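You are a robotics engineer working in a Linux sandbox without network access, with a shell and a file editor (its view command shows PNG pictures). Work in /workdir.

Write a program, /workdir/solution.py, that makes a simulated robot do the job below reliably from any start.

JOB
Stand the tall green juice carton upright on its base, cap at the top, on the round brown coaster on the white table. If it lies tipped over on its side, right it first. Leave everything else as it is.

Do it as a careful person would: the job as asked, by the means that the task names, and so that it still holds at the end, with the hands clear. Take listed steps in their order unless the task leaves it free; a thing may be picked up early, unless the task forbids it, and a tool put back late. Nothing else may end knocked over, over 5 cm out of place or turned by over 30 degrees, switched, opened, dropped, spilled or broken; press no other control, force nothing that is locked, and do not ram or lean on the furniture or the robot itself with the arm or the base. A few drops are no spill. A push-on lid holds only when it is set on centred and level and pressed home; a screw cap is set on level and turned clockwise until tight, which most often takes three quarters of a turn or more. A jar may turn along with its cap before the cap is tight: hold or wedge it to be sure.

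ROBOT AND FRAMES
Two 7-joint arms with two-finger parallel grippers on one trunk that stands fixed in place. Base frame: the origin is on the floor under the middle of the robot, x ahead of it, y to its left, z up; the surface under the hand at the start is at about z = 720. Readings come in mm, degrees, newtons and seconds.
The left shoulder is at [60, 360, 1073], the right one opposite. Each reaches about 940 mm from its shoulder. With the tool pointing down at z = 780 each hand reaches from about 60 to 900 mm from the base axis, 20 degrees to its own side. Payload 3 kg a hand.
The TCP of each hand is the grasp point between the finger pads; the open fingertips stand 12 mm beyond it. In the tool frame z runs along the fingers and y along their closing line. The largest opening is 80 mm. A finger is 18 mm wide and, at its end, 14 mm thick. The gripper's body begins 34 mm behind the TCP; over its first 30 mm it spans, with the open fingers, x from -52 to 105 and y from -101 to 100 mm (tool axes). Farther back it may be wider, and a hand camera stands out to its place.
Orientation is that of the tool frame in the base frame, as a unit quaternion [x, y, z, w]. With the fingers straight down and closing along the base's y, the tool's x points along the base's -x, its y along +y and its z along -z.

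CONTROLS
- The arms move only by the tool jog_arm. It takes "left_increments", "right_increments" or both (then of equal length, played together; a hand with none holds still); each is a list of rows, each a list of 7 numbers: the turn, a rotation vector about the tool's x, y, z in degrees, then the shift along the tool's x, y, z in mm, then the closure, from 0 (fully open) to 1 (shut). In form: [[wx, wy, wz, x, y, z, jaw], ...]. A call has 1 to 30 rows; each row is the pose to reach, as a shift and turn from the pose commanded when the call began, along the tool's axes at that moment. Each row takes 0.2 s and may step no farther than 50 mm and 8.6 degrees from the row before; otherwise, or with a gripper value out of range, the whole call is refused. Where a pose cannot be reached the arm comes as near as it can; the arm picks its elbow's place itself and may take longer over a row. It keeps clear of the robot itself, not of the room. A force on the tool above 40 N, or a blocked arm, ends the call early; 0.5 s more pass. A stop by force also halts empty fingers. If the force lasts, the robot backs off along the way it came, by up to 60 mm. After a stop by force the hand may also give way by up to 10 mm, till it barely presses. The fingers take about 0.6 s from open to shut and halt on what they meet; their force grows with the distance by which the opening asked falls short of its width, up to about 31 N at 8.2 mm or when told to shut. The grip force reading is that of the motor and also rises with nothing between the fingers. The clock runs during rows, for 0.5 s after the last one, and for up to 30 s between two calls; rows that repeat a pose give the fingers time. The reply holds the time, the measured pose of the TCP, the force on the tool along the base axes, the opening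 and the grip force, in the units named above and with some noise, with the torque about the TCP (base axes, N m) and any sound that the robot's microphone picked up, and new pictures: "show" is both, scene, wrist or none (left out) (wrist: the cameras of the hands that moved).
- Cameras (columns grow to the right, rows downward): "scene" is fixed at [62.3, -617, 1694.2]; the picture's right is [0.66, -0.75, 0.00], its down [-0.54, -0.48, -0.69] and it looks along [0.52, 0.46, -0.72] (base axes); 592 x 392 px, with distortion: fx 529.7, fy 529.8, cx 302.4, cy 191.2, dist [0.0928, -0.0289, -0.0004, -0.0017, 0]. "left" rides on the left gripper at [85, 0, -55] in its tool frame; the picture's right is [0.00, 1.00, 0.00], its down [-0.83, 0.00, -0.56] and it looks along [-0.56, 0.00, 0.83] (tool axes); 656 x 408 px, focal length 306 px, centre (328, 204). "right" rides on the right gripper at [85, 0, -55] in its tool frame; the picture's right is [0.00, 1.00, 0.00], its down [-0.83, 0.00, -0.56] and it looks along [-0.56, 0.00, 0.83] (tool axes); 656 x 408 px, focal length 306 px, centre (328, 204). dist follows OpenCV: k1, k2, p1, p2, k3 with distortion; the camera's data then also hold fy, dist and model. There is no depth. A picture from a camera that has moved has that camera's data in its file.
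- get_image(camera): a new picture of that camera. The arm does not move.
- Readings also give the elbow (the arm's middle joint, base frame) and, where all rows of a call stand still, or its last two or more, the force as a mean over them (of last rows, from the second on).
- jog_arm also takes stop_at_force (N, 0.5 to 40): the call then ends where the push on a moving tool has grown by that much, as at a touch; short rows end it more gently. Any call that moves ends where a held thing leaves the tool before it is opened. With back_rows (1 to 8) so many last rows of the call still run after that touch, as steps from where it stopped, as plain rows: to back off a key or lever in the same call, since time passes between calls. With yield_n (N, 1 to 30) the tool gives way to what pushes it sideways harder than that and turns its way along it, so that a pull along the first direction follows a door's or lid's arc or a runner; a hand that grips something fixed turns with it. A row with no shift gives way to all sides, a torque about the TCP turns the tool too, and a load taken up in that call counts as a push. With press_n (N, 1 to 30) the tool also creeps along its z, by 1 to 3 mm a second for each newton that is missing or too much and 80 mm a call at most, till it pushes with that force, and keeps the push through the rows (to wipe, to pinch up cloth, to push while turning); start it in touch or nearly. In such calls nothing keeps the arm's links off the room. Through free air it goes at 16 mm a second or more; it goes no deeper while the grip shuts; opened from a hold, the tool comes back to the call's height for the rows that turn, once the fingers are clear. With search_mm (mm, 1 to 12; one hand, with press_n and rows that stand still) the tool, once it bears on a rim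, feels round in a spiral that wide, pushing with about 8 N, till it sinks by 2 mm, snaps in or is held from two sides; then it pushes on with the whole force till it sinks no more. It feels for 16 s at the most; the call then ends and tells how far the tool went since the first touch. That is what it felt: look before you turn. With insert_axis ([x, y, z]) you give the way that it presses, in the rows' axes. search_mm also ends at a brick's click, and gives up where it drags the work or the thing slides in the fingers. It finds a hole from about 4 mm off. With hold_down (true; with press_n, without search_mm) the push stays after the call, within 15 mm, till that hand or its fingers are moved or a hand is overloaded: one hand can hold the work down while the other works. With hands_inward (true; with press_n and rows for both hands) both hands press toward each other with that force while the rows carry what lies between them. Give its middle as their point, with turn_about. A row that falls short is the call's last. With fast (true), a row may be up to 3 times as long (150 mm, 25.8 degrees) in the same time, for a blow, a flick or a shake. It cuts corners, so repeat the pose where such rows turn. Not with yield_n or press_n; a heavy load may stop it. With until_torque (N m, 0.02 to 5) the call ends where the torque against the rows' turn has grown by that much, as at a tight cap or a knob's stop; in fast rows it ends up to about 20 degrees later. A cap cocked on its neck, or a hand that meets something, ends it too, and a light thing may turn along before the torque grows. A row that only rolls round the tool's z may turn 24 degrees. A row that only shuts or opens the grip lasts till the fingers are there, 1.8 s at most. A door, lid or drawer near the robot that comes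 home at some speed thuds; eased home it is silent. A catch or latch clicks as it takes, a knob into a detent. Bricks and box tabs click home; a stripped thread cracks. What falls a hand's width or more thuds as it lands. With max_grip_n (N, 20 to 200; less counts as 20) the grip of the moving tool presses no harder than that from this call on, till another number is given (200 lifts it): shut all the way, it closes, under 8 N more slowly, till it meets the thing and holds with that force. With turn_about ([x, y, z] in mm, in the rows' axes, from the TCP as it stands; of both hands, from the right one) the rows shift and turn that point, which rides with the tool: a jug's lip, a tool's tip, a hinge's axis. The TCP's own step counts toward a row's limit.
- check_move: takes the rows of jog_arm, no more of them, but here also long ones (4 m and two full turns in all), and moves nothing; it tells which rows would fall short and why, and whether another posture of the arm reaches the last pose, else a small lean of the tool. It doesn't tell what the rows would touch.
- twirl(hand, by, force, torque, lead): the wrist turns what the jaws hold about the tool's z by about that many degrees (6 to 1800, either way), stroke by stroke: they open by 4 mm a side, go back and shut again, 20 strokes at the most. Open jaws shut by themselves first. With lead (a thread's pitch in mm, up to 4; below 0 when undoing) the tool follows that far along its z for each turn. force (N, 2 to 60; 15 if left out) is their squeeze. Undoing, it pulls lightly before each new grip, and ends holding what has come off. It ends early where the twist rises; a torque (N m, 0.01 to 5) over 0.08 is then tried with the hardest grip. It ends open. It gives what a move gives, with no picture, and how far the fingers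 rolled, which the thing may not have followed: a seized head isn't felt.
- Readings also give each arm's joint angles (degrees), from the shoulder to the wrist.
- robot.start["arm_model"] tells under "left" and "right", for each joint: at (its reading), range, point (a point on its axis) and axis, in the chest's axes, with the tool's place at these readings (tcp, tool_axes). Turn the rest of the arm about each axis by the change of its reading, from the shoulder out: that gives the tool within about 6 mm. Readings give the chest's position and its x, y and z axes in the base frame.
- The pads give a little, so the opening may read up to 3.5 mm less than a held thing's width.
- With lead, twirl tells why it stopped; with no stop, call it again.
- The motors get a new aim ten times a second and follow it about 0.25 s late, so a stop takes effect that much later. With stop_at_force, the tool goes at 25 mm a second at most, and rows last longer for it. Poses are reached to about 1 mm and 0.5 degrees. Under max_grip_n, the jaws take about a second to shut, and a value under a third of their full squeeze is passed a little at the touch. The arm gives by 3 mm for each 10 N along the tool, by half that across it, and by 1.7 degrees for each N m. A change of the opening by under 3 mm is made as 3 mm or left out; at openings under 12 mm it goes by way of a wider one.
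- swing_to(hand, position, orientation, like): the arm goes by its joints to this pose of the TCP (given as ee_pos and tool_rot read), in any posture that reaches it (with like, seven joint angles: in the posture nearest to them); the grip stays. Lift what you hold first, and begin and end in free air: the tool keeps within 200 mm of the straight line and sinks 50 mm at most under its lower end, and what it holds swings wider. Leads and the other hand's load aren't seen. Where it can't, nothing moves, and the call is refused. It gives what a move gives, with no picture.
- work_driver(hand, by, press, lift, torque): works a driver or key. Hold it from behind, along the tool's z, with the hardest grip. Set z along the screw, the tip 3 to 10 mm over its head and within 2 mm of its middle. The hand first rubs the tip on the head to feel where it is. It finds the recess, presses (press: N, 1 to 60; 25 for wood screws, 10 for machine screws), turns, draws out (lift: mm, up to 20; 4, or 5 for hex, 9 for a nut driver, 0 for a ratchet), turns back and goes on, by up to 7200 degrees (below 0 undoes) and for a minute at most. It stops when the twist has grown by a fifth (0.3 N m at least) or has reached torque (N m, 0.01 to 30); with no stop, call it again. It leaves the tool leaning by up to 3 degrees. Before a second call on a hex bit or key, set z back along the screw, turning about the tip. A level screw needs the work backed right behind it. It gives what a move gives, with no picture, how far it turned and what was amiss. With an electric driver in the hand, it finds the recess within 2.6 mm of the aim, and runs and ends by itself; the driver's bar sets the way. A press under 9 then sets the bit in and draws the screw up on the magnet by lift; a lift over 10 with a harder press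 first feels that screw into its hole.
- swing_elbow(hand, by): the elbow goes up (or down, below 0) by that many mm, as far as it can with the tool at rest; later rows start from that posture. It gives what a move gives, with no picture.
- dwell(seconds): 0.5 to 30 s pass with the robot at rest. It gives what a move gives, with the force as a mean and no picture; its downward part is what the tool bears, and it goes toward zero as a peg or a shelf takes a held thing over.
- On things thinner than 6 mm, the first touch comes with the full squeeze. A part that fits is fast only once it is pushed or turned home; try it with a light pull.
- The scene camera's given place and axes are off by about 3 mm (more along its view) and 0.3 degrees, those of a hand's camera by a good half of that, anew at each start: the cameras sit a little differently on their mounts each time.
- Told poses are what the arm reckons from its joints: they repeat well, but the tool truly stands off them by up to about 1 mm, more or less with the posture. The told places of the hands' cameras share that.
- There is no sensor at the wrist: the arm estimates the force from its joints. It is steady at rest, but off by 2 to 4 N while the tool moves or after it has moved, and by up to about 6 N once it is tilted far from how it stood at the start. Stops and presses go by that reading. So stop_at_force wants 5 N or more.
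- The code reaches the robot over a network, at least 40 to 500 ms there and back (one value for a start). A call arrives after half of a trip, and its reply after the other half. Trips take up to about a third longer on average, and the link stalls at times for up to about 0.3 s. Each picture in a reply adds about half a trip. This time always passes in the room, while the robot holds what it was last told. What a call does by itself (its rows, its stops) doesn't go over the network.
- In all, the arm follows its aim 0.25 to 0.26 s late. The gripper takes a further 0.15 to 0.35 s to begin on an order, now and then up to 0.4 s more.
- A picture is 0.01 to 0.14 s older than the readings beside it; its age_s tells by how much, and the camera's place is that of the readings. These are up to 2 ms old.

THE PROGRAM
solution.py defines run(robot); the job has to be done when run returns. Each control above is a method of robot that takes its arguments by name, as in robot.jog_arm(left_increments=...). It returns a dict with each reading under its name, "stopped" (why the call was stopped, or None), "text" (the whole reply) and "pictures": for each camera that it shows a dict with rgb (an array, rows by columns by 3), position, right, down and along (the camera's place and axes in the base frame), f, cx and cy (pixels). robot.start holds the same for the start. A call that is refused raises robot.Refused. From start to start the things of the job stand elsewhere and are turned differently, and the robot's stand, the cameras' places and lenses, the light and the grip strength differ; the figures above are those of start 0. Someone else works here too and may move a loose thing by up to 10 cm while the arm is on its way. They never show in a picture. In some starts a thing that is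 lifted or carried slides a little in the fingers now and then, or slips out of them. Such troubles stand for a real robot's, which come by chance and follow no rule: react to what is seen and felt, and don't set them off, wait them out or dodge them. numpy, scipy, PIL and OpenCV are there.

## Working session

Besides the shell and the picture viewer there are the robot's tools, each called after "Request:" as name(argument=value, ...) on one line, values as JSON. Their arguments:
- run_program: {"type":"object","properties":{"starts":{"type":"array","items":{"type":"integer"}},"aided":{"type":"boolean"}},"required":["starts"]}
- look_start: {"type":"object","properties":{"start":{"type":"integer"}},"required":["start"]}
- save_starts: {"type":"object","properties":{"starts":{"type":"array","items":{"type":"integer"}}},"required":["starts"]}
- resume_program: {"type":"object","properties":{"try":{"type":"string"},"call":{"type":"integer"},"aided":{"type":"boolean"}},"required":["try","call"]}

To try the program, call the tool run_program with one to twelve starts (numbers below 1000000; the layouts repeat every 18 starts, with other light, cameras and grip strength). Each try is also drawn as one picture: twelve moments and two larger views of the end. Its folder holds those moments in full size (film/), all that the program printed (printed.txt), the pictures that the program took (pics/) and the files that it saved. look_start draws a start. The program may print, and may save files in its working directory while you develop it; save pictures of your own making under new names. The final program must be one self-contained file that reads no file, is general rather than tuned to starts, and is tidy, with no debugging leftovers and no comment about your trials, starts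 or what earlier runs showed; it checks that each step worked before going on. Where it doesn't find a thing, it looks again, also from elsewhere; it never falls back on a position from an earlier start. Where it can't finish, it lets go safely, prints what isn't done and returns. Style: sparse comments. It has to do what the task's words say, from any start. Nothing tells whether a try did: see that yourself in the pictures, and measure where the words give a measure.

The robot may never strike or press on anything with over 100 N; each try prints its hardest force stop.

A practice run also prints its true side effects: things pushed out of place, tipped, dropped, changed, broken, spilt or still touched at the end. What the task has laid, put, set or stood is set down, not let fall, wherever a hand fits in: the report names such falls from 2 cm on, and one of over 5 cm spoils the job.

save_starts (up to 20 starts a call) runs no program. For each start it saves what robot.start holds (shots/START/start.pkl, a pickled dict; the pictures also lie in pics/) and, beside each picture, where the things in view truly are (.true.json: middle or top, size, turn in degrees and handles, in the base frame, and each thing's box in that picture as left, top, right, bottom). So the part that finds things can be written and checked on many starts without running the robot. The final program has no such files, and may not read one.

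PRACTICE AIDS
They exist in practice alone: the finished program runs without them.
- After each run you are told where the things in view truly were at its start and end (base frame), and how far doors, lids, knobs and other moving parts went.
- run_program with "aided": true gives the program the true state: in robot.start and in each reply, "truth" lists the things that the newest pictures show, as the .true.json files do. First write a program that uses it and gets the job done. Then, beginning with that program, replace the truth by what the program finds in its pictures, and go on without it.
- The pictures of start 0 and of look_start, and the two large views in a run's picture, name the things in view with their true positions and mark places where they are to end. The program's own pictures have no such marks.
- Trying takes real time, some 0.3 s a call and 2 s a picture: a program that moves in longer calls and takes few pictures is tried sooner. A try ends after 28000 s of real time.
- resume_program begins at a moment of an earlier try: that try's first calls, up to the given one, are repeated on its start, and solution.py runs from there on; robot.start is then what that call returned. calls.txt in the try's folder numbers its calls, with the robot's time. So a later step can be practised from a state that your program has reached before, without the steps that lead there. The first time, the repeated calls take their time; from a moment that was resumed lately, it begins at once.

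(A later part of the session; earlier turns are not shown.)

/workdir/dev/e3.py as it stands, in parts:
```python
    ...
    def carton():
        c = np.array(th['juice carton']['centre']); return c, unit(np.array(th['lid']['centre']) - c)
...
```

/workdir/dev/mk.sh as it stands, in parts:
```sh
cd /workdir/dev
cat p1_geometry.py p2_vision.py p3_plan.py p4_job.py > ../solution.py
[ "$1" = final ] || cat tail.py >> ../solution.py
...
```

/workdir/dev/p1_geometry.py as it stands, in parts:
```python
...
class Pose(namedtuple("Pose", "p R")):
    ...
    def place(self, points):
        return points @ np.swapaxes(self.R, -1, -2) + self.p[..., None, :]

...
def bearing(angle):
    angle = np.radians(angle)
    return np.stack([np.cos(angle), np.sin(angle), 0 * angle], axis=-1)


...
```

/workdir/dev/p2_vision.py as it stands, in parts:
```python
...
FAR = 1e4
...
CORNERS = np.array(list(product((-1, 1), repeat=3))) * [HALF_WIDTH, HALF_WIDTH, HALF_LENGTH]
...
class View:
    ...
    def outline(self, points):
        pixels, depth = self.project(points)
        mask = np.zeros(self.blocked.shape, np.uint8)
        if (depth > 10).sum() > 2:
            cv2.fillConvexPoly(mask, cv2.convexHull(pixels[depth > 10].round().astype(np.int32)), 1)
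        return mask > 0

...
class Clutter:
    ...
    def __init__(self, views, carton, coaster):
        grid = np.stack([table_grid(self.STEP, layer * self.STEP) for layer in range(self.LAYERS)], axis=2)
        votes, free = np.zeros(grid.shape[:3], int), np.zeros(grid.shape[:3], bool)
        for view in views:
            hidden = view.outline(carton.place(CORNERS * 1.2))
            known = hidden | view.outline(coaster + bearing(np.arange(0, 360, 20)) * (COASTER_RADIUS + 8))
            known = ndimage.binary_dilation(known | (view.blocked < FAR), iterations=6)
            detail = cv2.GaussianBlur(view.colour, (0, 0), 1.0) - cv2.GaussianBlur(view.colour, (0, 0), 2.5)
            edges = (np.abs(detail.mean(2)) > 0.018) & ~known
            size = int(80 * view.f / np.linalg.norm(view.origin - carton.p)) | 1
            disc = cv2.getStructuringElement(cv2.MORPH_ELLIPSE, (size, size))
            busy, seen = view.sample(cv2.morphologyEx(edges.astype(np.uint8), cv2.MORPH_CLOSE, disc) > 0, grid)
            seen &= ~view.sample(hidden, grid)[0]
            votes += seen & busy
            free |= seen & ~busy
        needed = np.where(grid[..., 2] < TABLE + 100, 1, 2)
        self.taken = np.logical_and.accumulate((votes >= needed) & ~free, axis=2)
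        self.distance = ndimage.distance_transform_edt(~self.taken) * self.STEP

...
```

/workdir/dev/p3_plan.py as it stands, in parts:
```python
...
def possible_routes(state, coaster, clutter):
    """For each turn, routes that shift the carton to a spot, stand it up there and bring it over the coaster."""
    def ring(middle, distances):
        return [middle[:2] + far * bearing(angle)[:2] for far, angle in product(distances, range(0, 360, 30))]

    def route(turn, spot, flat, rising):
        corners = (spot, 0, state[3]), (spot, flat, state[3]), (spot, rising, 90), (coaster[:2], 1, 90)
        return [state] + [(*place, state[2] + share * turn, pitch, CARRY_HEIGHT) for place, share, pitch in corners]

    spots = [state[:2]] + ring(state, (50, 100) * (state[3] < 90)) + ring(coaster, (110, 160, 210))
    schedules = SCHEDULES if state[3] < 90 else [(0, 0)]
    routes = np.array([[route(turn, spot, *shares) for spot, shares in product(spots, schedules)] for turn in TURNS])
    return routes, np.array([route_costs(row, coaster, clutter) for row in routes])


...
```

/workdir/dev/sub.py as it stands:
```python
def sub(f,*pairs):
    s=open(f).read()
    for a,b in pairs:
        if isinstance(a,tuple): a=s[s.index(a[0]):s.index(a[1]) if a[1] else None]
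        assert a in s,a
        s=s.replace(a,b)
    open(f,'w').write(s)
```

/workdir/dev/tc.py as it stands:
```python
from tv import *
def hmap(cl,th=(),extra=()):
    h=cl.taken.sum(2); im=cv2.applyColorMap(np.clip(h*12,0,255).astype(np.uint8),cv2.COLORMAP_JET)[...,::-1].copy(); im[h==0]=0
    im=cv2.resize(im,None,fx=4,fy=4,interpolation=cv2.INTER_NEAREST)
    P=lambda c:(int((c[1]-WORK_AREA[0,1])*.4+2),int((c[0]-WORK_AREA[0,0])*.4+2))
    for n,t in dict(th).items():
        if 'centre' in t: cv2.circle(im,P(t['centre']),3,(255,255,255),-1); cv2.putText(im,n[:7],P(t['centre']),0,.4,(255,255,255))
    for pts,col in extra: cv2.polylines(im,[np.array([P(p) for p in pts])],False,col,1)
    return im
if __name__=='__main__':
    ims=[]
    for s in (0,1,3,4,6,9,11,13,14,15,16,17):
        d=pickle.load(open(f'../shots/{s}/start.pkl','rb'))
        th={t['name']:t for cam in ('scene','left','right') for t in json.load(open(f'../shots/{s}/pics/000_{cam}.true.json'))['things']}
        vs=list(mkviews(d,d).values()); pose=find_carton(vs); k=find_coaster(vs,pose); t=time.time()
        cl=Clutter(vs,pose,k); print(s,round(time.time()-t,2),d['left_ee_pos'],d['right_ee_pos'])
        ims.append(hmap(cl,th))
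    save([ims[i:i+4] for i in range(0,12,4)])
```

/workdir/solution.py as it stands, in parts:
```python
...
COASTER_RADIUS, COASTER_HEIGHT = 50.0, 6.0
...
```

View /tmp/a.png

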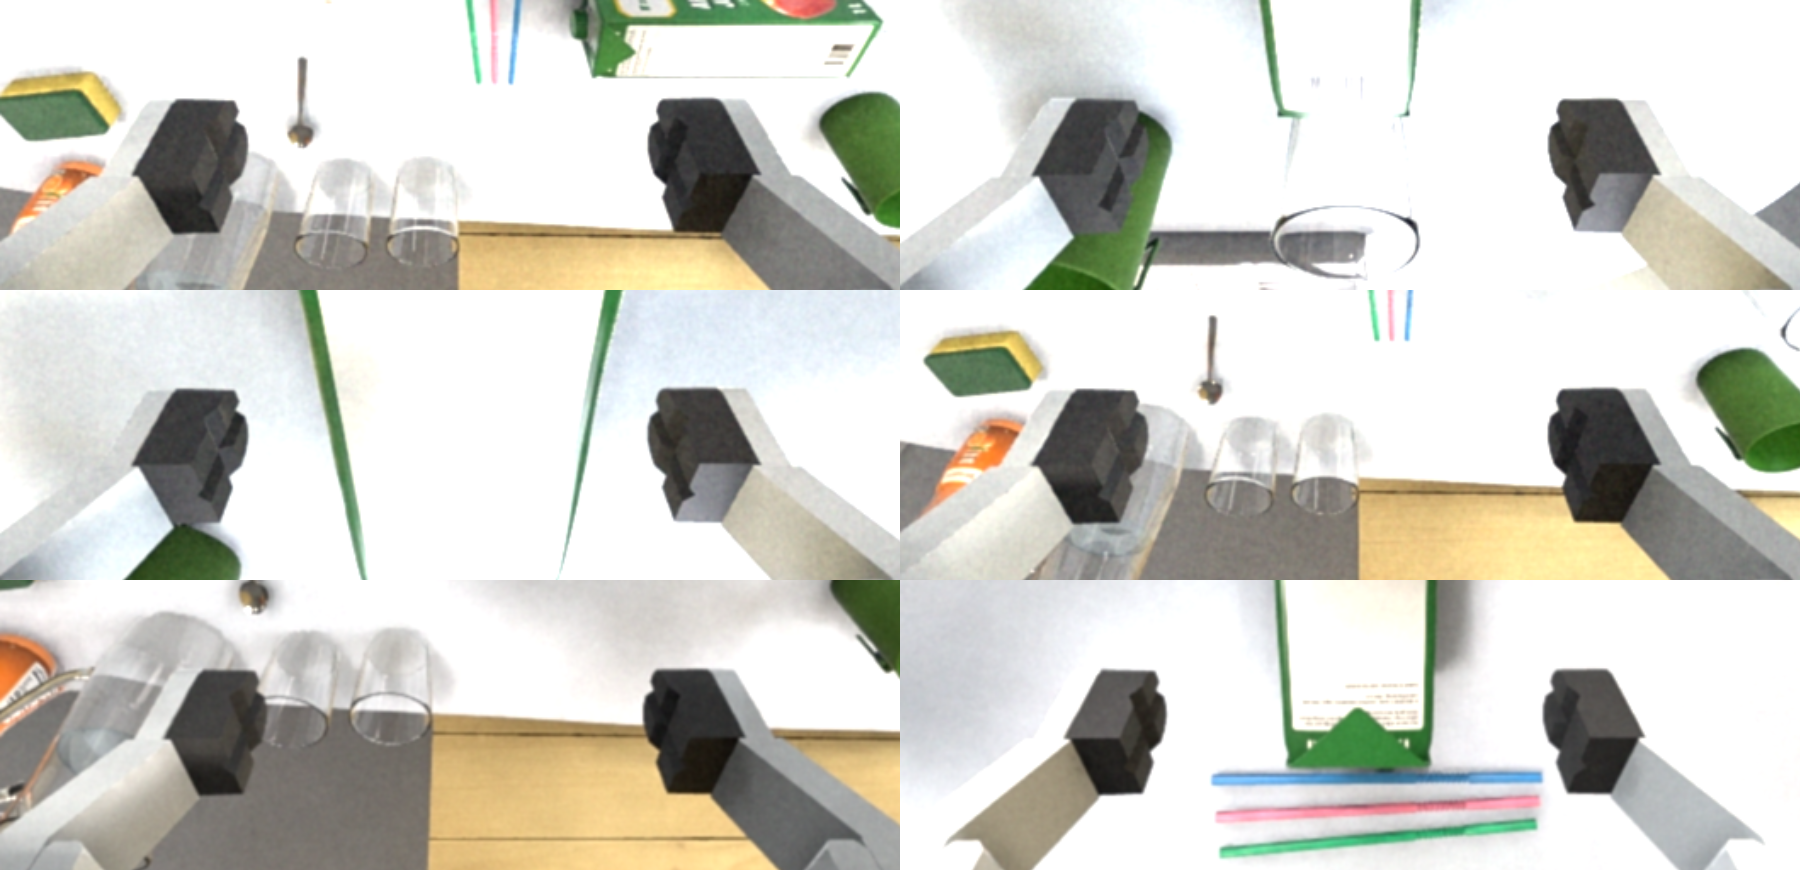

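```bash
cd /workdir/dev; cat > ed.py <<'E'
from sub import sub
sub('p3_plan.py',
('ring(state, (50, 100) * (state[3] < 90))','ring(state, (50, 100))'),
('else [(0, 0)]','else [(0.5, 1)]'))
E
python3 ed.py; python3 tp.py 0 1 2 3 5 7 9 10 12 14 15 16 4 6 8 11 13 17 | cut -c1-170
```

```text
0 10.0s [810. -71.] [602.  14.] r [3] cost 4.9+0.0 spot [108. -85.] head [90. 90. 90.] rc 3.1 q6 13 q4 43 watch 100 300 [0. 0.]
1 10.1s [ 810. -122.] [ 722. -200.] r [0] cost 4.3+1.1 spot [-105.  182.] head [105. 105. 105.] rc 2.5 q6 29 q4 57 watch 80 420 [0. 0.]
2 9.7s [ 711. -120.] [572. -44.] r [2] cost 2.0+0.1 spot [139. -80.] head [-45. -15. -15.] rc 1.3 q6 31 q4 89 watch 60 300 [0. 0.]
3 7.6s [ 756. -121.] [ 638. -190.] r [2] cost 2.2+1.0 spot [118.  69.] head [-45. -15. -15.] rc 0.4 q6 31 q4 74 watch 80 360 [7. 0.]
5 9.2s [758. -70.] [638.  -4.] r [2] cost 3.5+0.4 spot [139. -80.] head [-31. -31. -31.] rc 1.6 q6 37 q4 58 watch 60 300 [6. 0.]
7 7.6s [ 709. -120.] [ 484. -120.] r [0] cost 1.4+0.1 spot [210.   0.] head [120. 120. 120.] rc 1.4 q6 34 q4 66 watch 100 300 [0. 0.]
9 7.8s [ 768. -179.] [ 724. -208.] r [2] cost 2.5+2.3 spot [-182.  105.] head [-77. -63. -45.] rc 1.7 q6 25 q4 73 watch 80 420 [35.  0.]
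10 9.3s [708. -72.] [538.  -8.] r [2] cost 1.4+0.1 spot [170. -64.] head [-58. -27.  15.] rc 0.7 q6 43 q4 85 watch 60 300 [0. 0.]
12 10.3s [ 761. -122.] [ 666. -116.] r [2] cost 2.5+2.0 spot [145.  -6.] head [-45. -45. -45.] rc 1.3 q6 45 q4 45 watch 80 420 [35.  0.]
14 10.4s [ 760. -119.] [ 672. -180.] r [2] cost 2.5+1.7 spot [138.  61.] head [-54. -30. -30.] rc 1.3 q6 41 q4 47 watch 80 420 [21.  0.]
15 10.7s [ 711. -121.] [ 552. -120.] r [2] cost 4.2+0.6 spot [159.  -1.] head [-54. -30. -30.] rc 0.8 q6 40 q4 89 watch 60 360 [3. 0.]
16 11.9s [707. -72.] [ 488. -122.] l [1] cost 3.4+0.1 spot [169.  50.] head [-121. -121. -121.] rc 1.4 q6 48 q4 49 watch -80 300 [0. 0.]
4 10.5s [760. -72.] [532. -54.] r [3] cost 3.2+0.1 spot [185. -43.] head [120. 120. 120.] rc 2.0 q6 36 q4 46 watch 80 300 [0. 0.]
6 10.2s [760. -71.] [ 522. -104.] r [3] cost 2.3+0.2 spot [188.  33.] head [119. 119. 119.] rc 1.2 q6 36 q4 43 watch 100 300 [0. 0.]
8 10.2s [758. -69.] [552. -66.] r [2] cost 4.1+0.1 spot [156.  -3.] head [-216. -300. -300.] rc 3.2 q6 43 q4 70 watch 80 300 [0. 0.]
11 10.4s [ 809. -119.] [ 578. -152.] r [2] cost 4.3+0.7 spot [181.  33.] head [-29. -29. -29.] rc 0.7 q6 32 q4 52 watch 60 360 [2. 0.]
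13 10.5s [810. -69.] [620. -18.] r [0] cost 4.2+0.1 spot [140. -51.] head [105. 105. 105.] rc 2.7 q6 44 q4 27 watch 100 300 [0. 0.]
17 11.1s [ 760. -120.] [608. -38.] r [2] cost 4.2+0.1 spot [139. -80.] head [-90.   0.   0.] rc 0.6 q6 37 q4 73 watch 80 300 [0. 0.]
```

View /tmp/a.png

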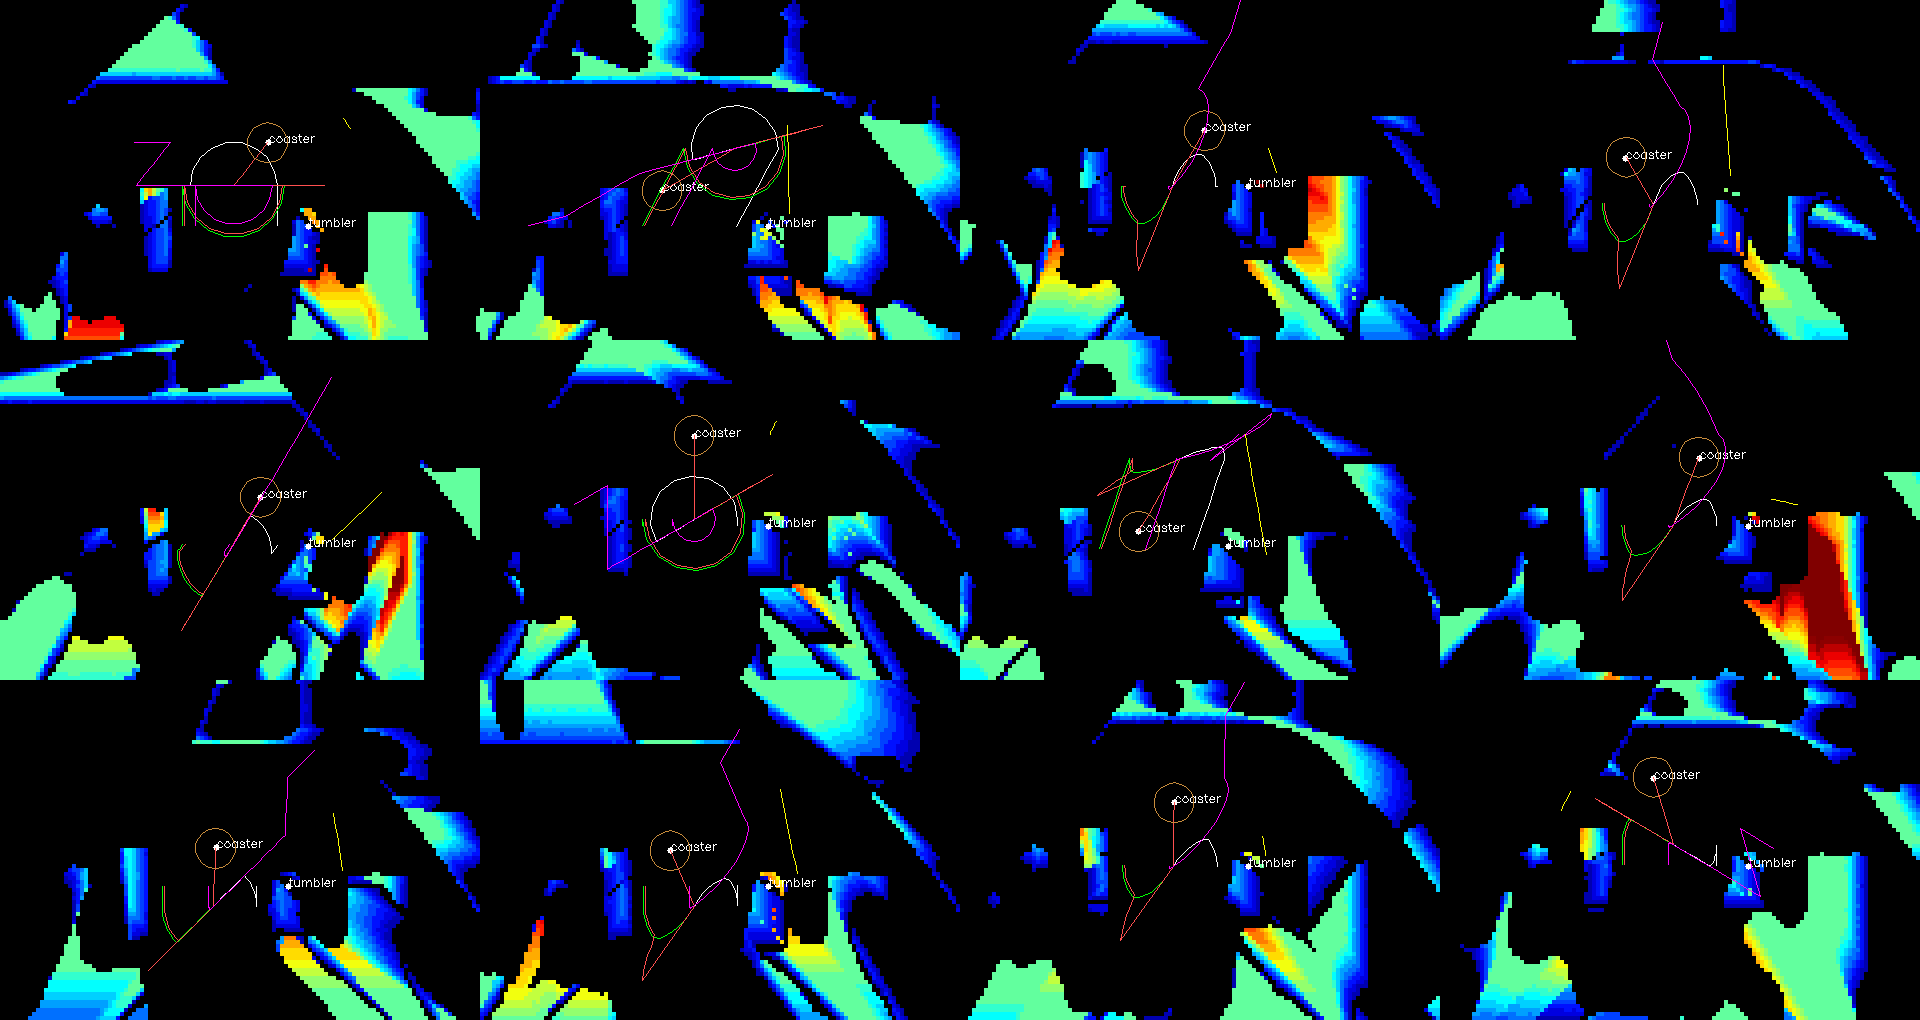

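```bash
cd /workdir/dev; cat > ed.py <<'E'
from sub import sub
sub('p2_vision.py',
(('            hidden = view.outline(carton.place(CORNERS * 1.2))','            detail = '),'''            hidden = ndimage.binary_dilation(view.outline(carton.place(CORNERS * 1.12)) | (view.blocked < FAR), iterations=6)
            rim = coaster + bearing(np.arange(0, 360, 20)) * (COASTER_RADIUS + 8)
            known = hidden | ndimage.binary_dilation(view.outline(rim), iterations=6)
'''))
E
python3 ed.py; python3 tp.py 0 1 2 3 5 7 9 10 12 14 15 16 4 6 8 11 13 17 | cut -c1-170
```

```text
0 9.3s [810. -71.] [602.  14.] r [3] cost 5.0+0.0 spot [108. -85.] head [90. 90. 90.] rc 3.2 q6 13 q4 43 watch 100 300 [0. 0.]
1 10.8s [ 810. -122.] [ 722. -200.] r [2] cost 4.5+1.1 spot [88. 78.] head [-45. -15. -15.] rc 1.3 q6 29 q4 47 watch 80 360 [7. 0.]
2 11.4s [ 711. -120.] [572. -44.] r [2] cost 2.5+0.1 spot [139. -80.] head [-45. -15. -15.] rc 1.8 q6 31 q4 89 watch 60 300 [0. 0.]
3 10.7s [ 756. -121.] [ 638. -190.] r [2] cost 2.2+1.0 spot [118.  69.] head [-45. -15. -15.] rc 0.5 q6 31 q4 74 watch 80 360 [7. 0.]
5 10.3s [758. -70.] [638.  -4.] r [2] cost 4.1+0.4 spot [139. -80.] head [-31. -31. -31.] rc 2.1 q6 37 q4 58 watch 60 300 [6. 0.]
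7 10.9s [ 709. -120.] [ 484. -120.] r [0] cost 2.1+0.1 spot [210.   0.] head [120. 120. 120.] rc 2.0 q6 34 q4 66 watch 100 300 [0. 0.]
9 10.7s [ 768. -179.] [ 724. -208.] r [2] cost 2.7+2.3 spot [-182.  105.] head [-77. -63. -45.] rc 1.9 q6 25 q4 73 watch 80 420 [35.  0.]
10 10.6s [708. -72.] [538.  -8.] r [2] cost 2.2+0.2 spot [170. -64.] head [-54. -30. -30.] rc 1.5 q6 43 q4 85 watch 40 300 [0. 0.]
12 10.7s [ 761. -122.] [ 666. -116.] r [3] cost 4.4+1.3 spot [-105.  182.] head [120. 120. 120.] rc 3.3 q6 20 q4 64 watch 80 420 [0. 0.]
14 10.6s [ 760. -119.] [ 672. -180.] r [2] cost 3.5+1.6 spot [138.  61.] head [-30. -30. -30.] rc 2.3 q6 30 q4 43 watch 80 360 [31.  0.]
15 10.7s [ 711. -121.] [ 552. -120.] r [2] cost 5.3+0.1 spot [159.  -1.] head [-36.  -0.  -0.] rc 1.7 q6 20 q4 88 watch 60 300 [0. 0.]
16 11.0s [707. -72.] [ 488. -122.] r [2] cost 5.0+0.5 spot [169.  50.] head [-37.  -1.  -1.] rc 1.1 q6 28 q4 86 watch 80 360 [0. 0.]
4 10.6s [760. -72.] [532. -54.] r [3] cost 4.3+0.1 spot [185. -43.] head [105. 105. 105.] rc 2.1 q6 32 q4 46 watch 80 300 [0. 0.]
6 10.9s [760. -71.] [ 522. -104.] r [0] cost 3.8+0.1 spot [188.  33.] head [104. 104. 104.] rc 2.0 q6 38 q4 67 watch 80 300 [0. 0.]
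8 10.6s [758. -69.] [552. -66.] r [2] cost 4.4+0.1 spot [156.  -3.] head [-216. -300. -300.] rc 3.5 q6 43 q4 70 watch 80 300 [0. 0.]
11 10.1s [ 809. -119.] [ 578. -152.] r [3] cost 4.9+0.1 spot [131.  33.] head [91. 91. 91.] rc 2.5 q6 27 q4 58 watch 100 300 [0. 0.]
13 10.4s [810. -69.] [620. -18.] r [0] cost 5.8+0.1 spot [140. -51.] head [105. 105. 105.] rc 3.5 q6 44 q4 27 watch 100 300 [0. 0.]
17 10.1s [ 760. -120.] [608. -38.] r [2] cost 5.4+0.3 spot [152. -82.] head [-30. -30. -30.] rc 2.1 q6 32 q4 72 watch 60 300 [5. 0.]
```

View /tmp/a.png

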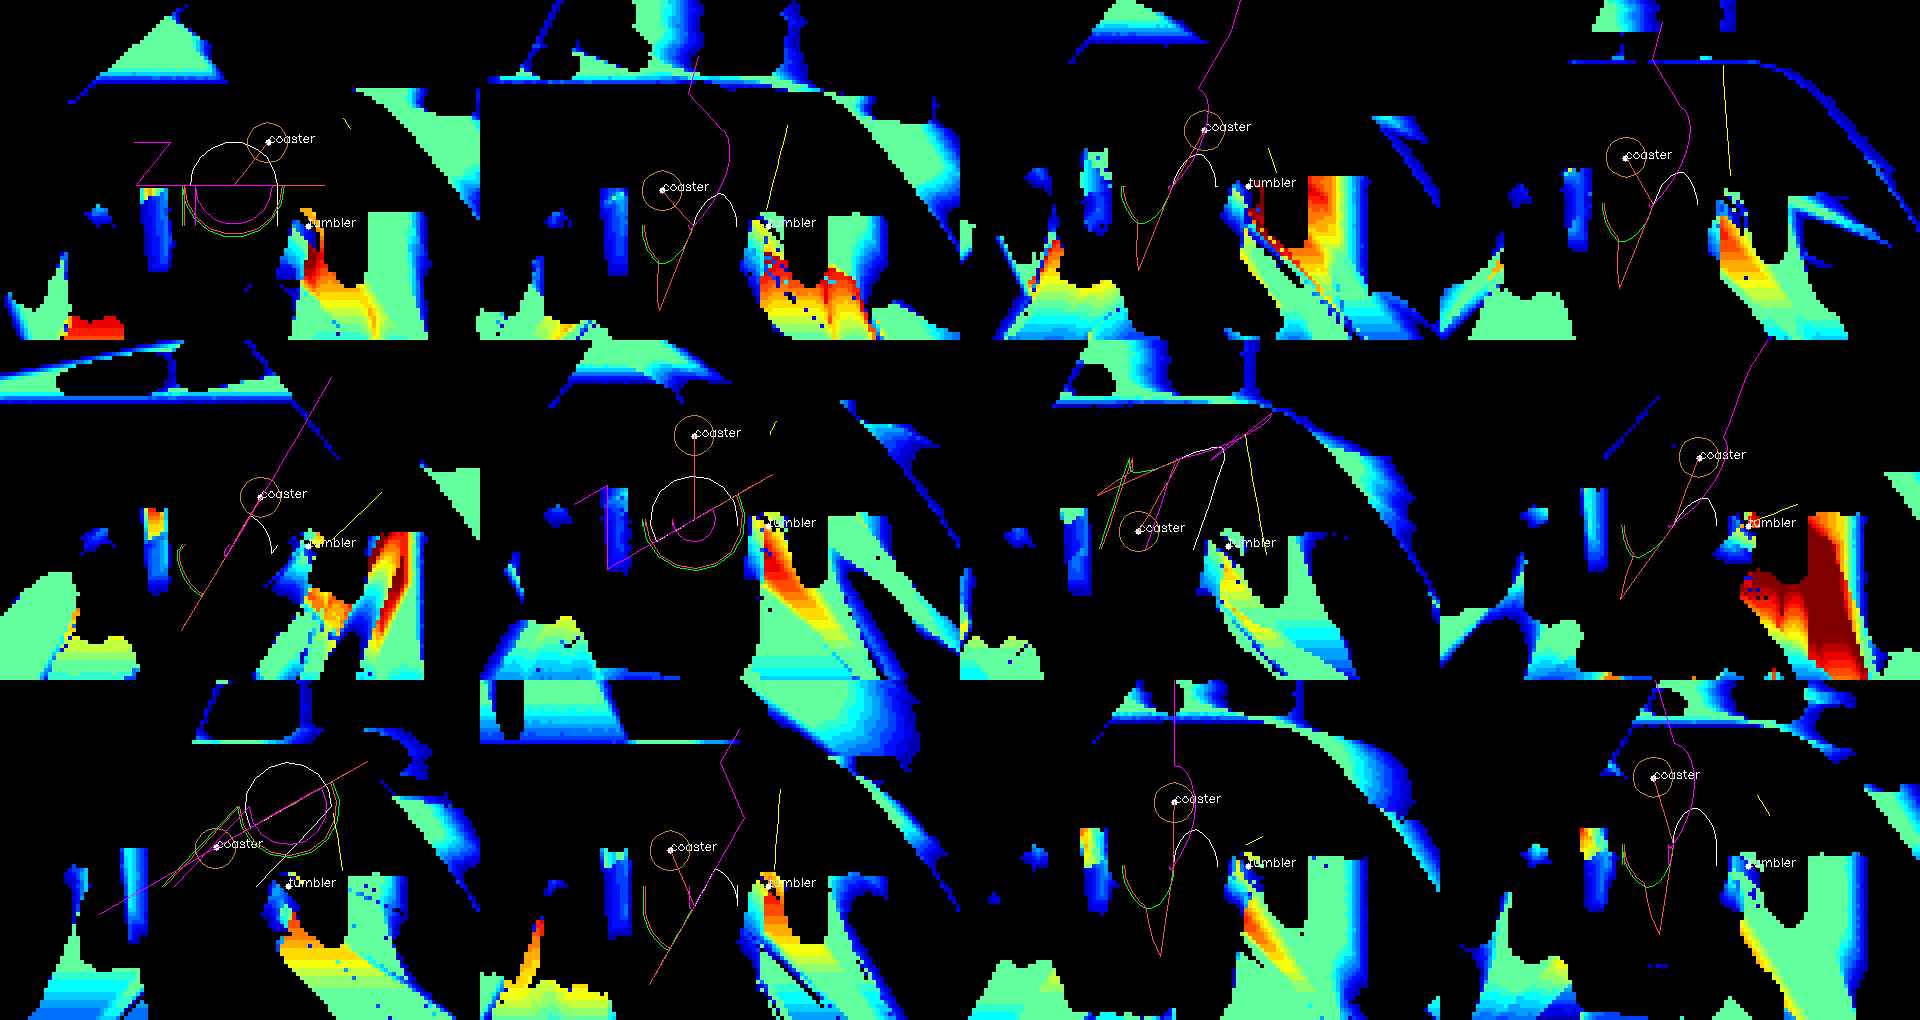

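```bash
cd /workdir && cat dev/mk.sh && wc -l dev/p*.py dev/tail.py && cat dev/p1_geometry.py
```

```text
cd /workdir/dev
cat p1_geometry.py p2_vision.py p3_plan.py p4_job.py > ../solution.py
[ "$1" = final ] || cat tail.py >> ../solution.py
python3 -m py_compile ../solution.py; rm -rf ../__pycache__
  164 dev/p1_geometry.py
  322 dev/p2_vision.py
  177 dev/p3_plan.py
  308 dev/p4_job.py
   62 dev/tail.py
 1033 total
"""Stand the green juice carton upright on the round brown coaster.

One hand takes the carton across its middle, swings it upright and sets it down, while the
other hand's camera watches. Lengths are in mm and angles in degrees, in the base frame.
"""
from collections import Counter, namedtuple
from contextlib import suppress
from itertools import product

import cv2
import numpy as np
from scipy import ndimage
from scipy.spatial.transform import Rotation

TABLE = 720.0
UP = np.array([0.0, 0.0, 1.0])
WORK_AREA = np.array([[250.0, -650.0], [1100.0, 550.0]])

# The carton's frame lies in the middle of its body, with z toward the cap. Its sides bulge.
HALF_LENGTH, HALF_EDGE, HALF_WIDTH, CAP_HEIGHT = 111.0, 32.4, 34.0, 11.0
COASTER_RADIUS, COASTER_HEIGHT = 50.0, 6.0


# ---------------------------------------------------------------- geometry

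class Pose(namedtuple("Pose", "p R")):
    """A position and a rotation matrix, or equally shaped arrays of them."""

    def __matmul__(self, other):
        return Pose(self.p + (self.R @ other.p[..., None])[..., 0], self.R @ other.R)

    def inverse(self):
        return Pose(-self.R.T @ self.p, self.R.T)

    def place(self, points):
        return points @ np.swapaxes(self.R, -1, -2) + self.p[..., None, :]

    def shifted(self, by):
        return Pose(self.p + by, self.R)

    def gap(self, other):
        angle = np.linalg.norm(rotation_vector(self.R.T @ other.R))
        return np.array([np.linalg.norm(other.p - self.p), angle])


def stacked(poses):
    return Pose(*map(np.array, zip(*poses)))


def listed(poses):
    return [Pose(p, R) for p, R in zip(*poses)]


def unit(v):
    return v / np.linalg.norm(v, axis=-1, keepdims=True)


def rotation(vector):
    return Rotation.from_rotvec(vector, degrees=True).as_matrix()


def rotation_vector(R):
    return Rotation.from_matrix(R).as_rotvec(degrees=True)


def frame(x, z):
    y = unit(np.cross(z, x))
    return np.stack([np.cross(y, unit(z)), y, unit(z)], axis=-1)


def bearing(angle):
    angle = np.radians(angle)
    return np.stack([np.cos(angle), np.sin(angle), 0 * angle], axis=-1)


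def heading_of(pose):
    return np.degrees(np.arctan2(pose.R[0, 1], -pose.R[1, 1]))


def between(start, end, steps, yaw=0.0):
    """Even steps to the end pose, of whose turn the given part is made about the vertical."""
    shares = np.arange(1, steps + 1)[:, None] / steps
    rest = rotation_vector(start.R.T @ rotation(-yaw * UP) @ end.R)
    return listed((start.p + shares * (end.p - start.p), rotation(shares * yaw * UP) @ start.R @ rotation(shares * rest)))


def ways_round(start, end, steps):
    """The two ways to a pose: turning left and turning right about the vertical."""
    yaw = (heading_of(end) - heading_of(start)) % 360
    return [between(start, end, steps, way) for way in (yaw, yaw - 360)]


def ramp(value, low, high):
    return np.clip((value - low) / (high - low), 0.0, 1.0)


FINGER_SPHERES = 8


def hand_spheres(width):
    """Spheres (x, y, z, radius) round fingers, palm, camera and wrist, in the tool frame."""
    fingers = [(0, side * (width / 2 + out), z, radius) for side in (-1, 1)
               for out, z, radius in ((7, 3, 13), (11, -9, 13), (15, -21, 14), (17, -33, 15))]
    palm = [(0, y, -66, 30) for y in range(-78, 79, 26)]
    rest = [(85, 0, -55, 22), (50, 0, -80, 16), (-60, 0, -130, 42)]
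    wrist = [(0, 0, z, 50) for z in (-125, -170, -210, -250)]
    return np.array(fingers + palm + rest + wrist, float)


class Kinematics:
    """An arm's model, worked for many postures at once."""

    def __init__(self, start, side):
        model = start["arm_model"][side]
        origin, chest = np.array(start["chest position"]), np.array(start["chest axes"])
        self.home = np.array(model["at"], float)
        self.low, self.high = np.array(model["range"], float).T
        self.points = np.array(model["point"]) @ chest + origin
        self.axes = unit(np.array(model["axis"]) @ chest)
        tool_axes = np.array(model["tool_axes"]) @ chest
        self.tool = Pose(np.array(model["tcp"]) @ chest + origin, frame(tool_axes[0], tool_axes[2]))

    def forward(self, q):
        R, t = np.tile(np.eye(3), (len(q), 1, 1)), np.zeros((len(q), 3))
        points, axes = [], []
        for point, axis, angle in zip(self.points, self.axes, np.radians(q - self.home).T):
            points.append(R @ point + t)
            axes.append(R @ axis)
            K = np.cross(np.eye(3), axis)
            R = R @ (np.eye(3) + np.sin(angle)[:, None, None] * K + (1 - np.cos(angle))[:, None, None] * (K @ K))
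            t = points[-1] - R @ point
        return R @ self.tool.p + t, R @ self.tool.R, np.stack(points, 1), np.stack(axes, 1)

    def inverse(self, q, goals, rounds):
        """The least joint motion from q to the goals, and by how much each is missed."""
        for done in range(rounds + 1):
            p, R, points, axes = self.forward(q)
            turn = Rotation.from_matrix(goals.R @ R.transpose(0, 2, 1)).as_rotvec()
            error = np.hstack([goals.p - p, 200 * turn])
            if done == rounds:
                return q, np.linalg.norm(error, axis=1)
            J = np.concatenate([np.cross(axes, p[:, None] - points), 200 * axes], axis=2)
            step = J @ np.linalg.solve(J.transpose(0, 2, 1) @ J + 150 * np.eye(6), error[..., None])
            step = np.degrees(step[..., 0])
            step /= np.maximum(1, np.abs(step).max(axis=1, keepdims=True) / 20)
            q = np.clip(q + step, self.low + 2, self.high - 2)

    def spheres(self, q, width=80.0):
        """Spheres round the whole arm, the fingers' first."""
        p, R, points, axes = self.forward(q.reshape(-1, 7))
        hand = hand_spheres(width)
        shoulder, elbow, wrist = points[:, 1], points[:, 3], points[:, 5]
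        links = [shoulder - 150 * UP] + [shoulder + t * (elbow - shoulder) for t in (0, 0.3, 0.65)]
        links += [elbow + t * (wrist - elbow) for t in (0, 0.25, 0.5, 0.75)]
        links += [wrist + out * axes[:, 5] for out in (-70, 0, 70)]
        centres = np.concatenate([Pose(p, R).place(hand[:, :3]), np.stack(links, 1)], axis=1)
        radii = np.r_[hand[:, 3], 100, 120, 80, 80, 115, 85, 85, 85, 58, 60, 58]
        return np.dstack([centres, np.tile(radii, (len(p), 1))]).reshape(*q.shape[:-1], -1, 4)

    def strain(self, q):
        """Grows near joint limits, a stretched elbow and a straight wrist, where the arm may flip."""
        margin = np.minimum(q - self.low, self.high - q)
        return (ramp(margin, 14, 2) ** 2).sum(-1) + ramp(q[..., 3], 50, 25) ** 2 + 2 * ramp(q[..., 5], 25, -5) ** 2
```

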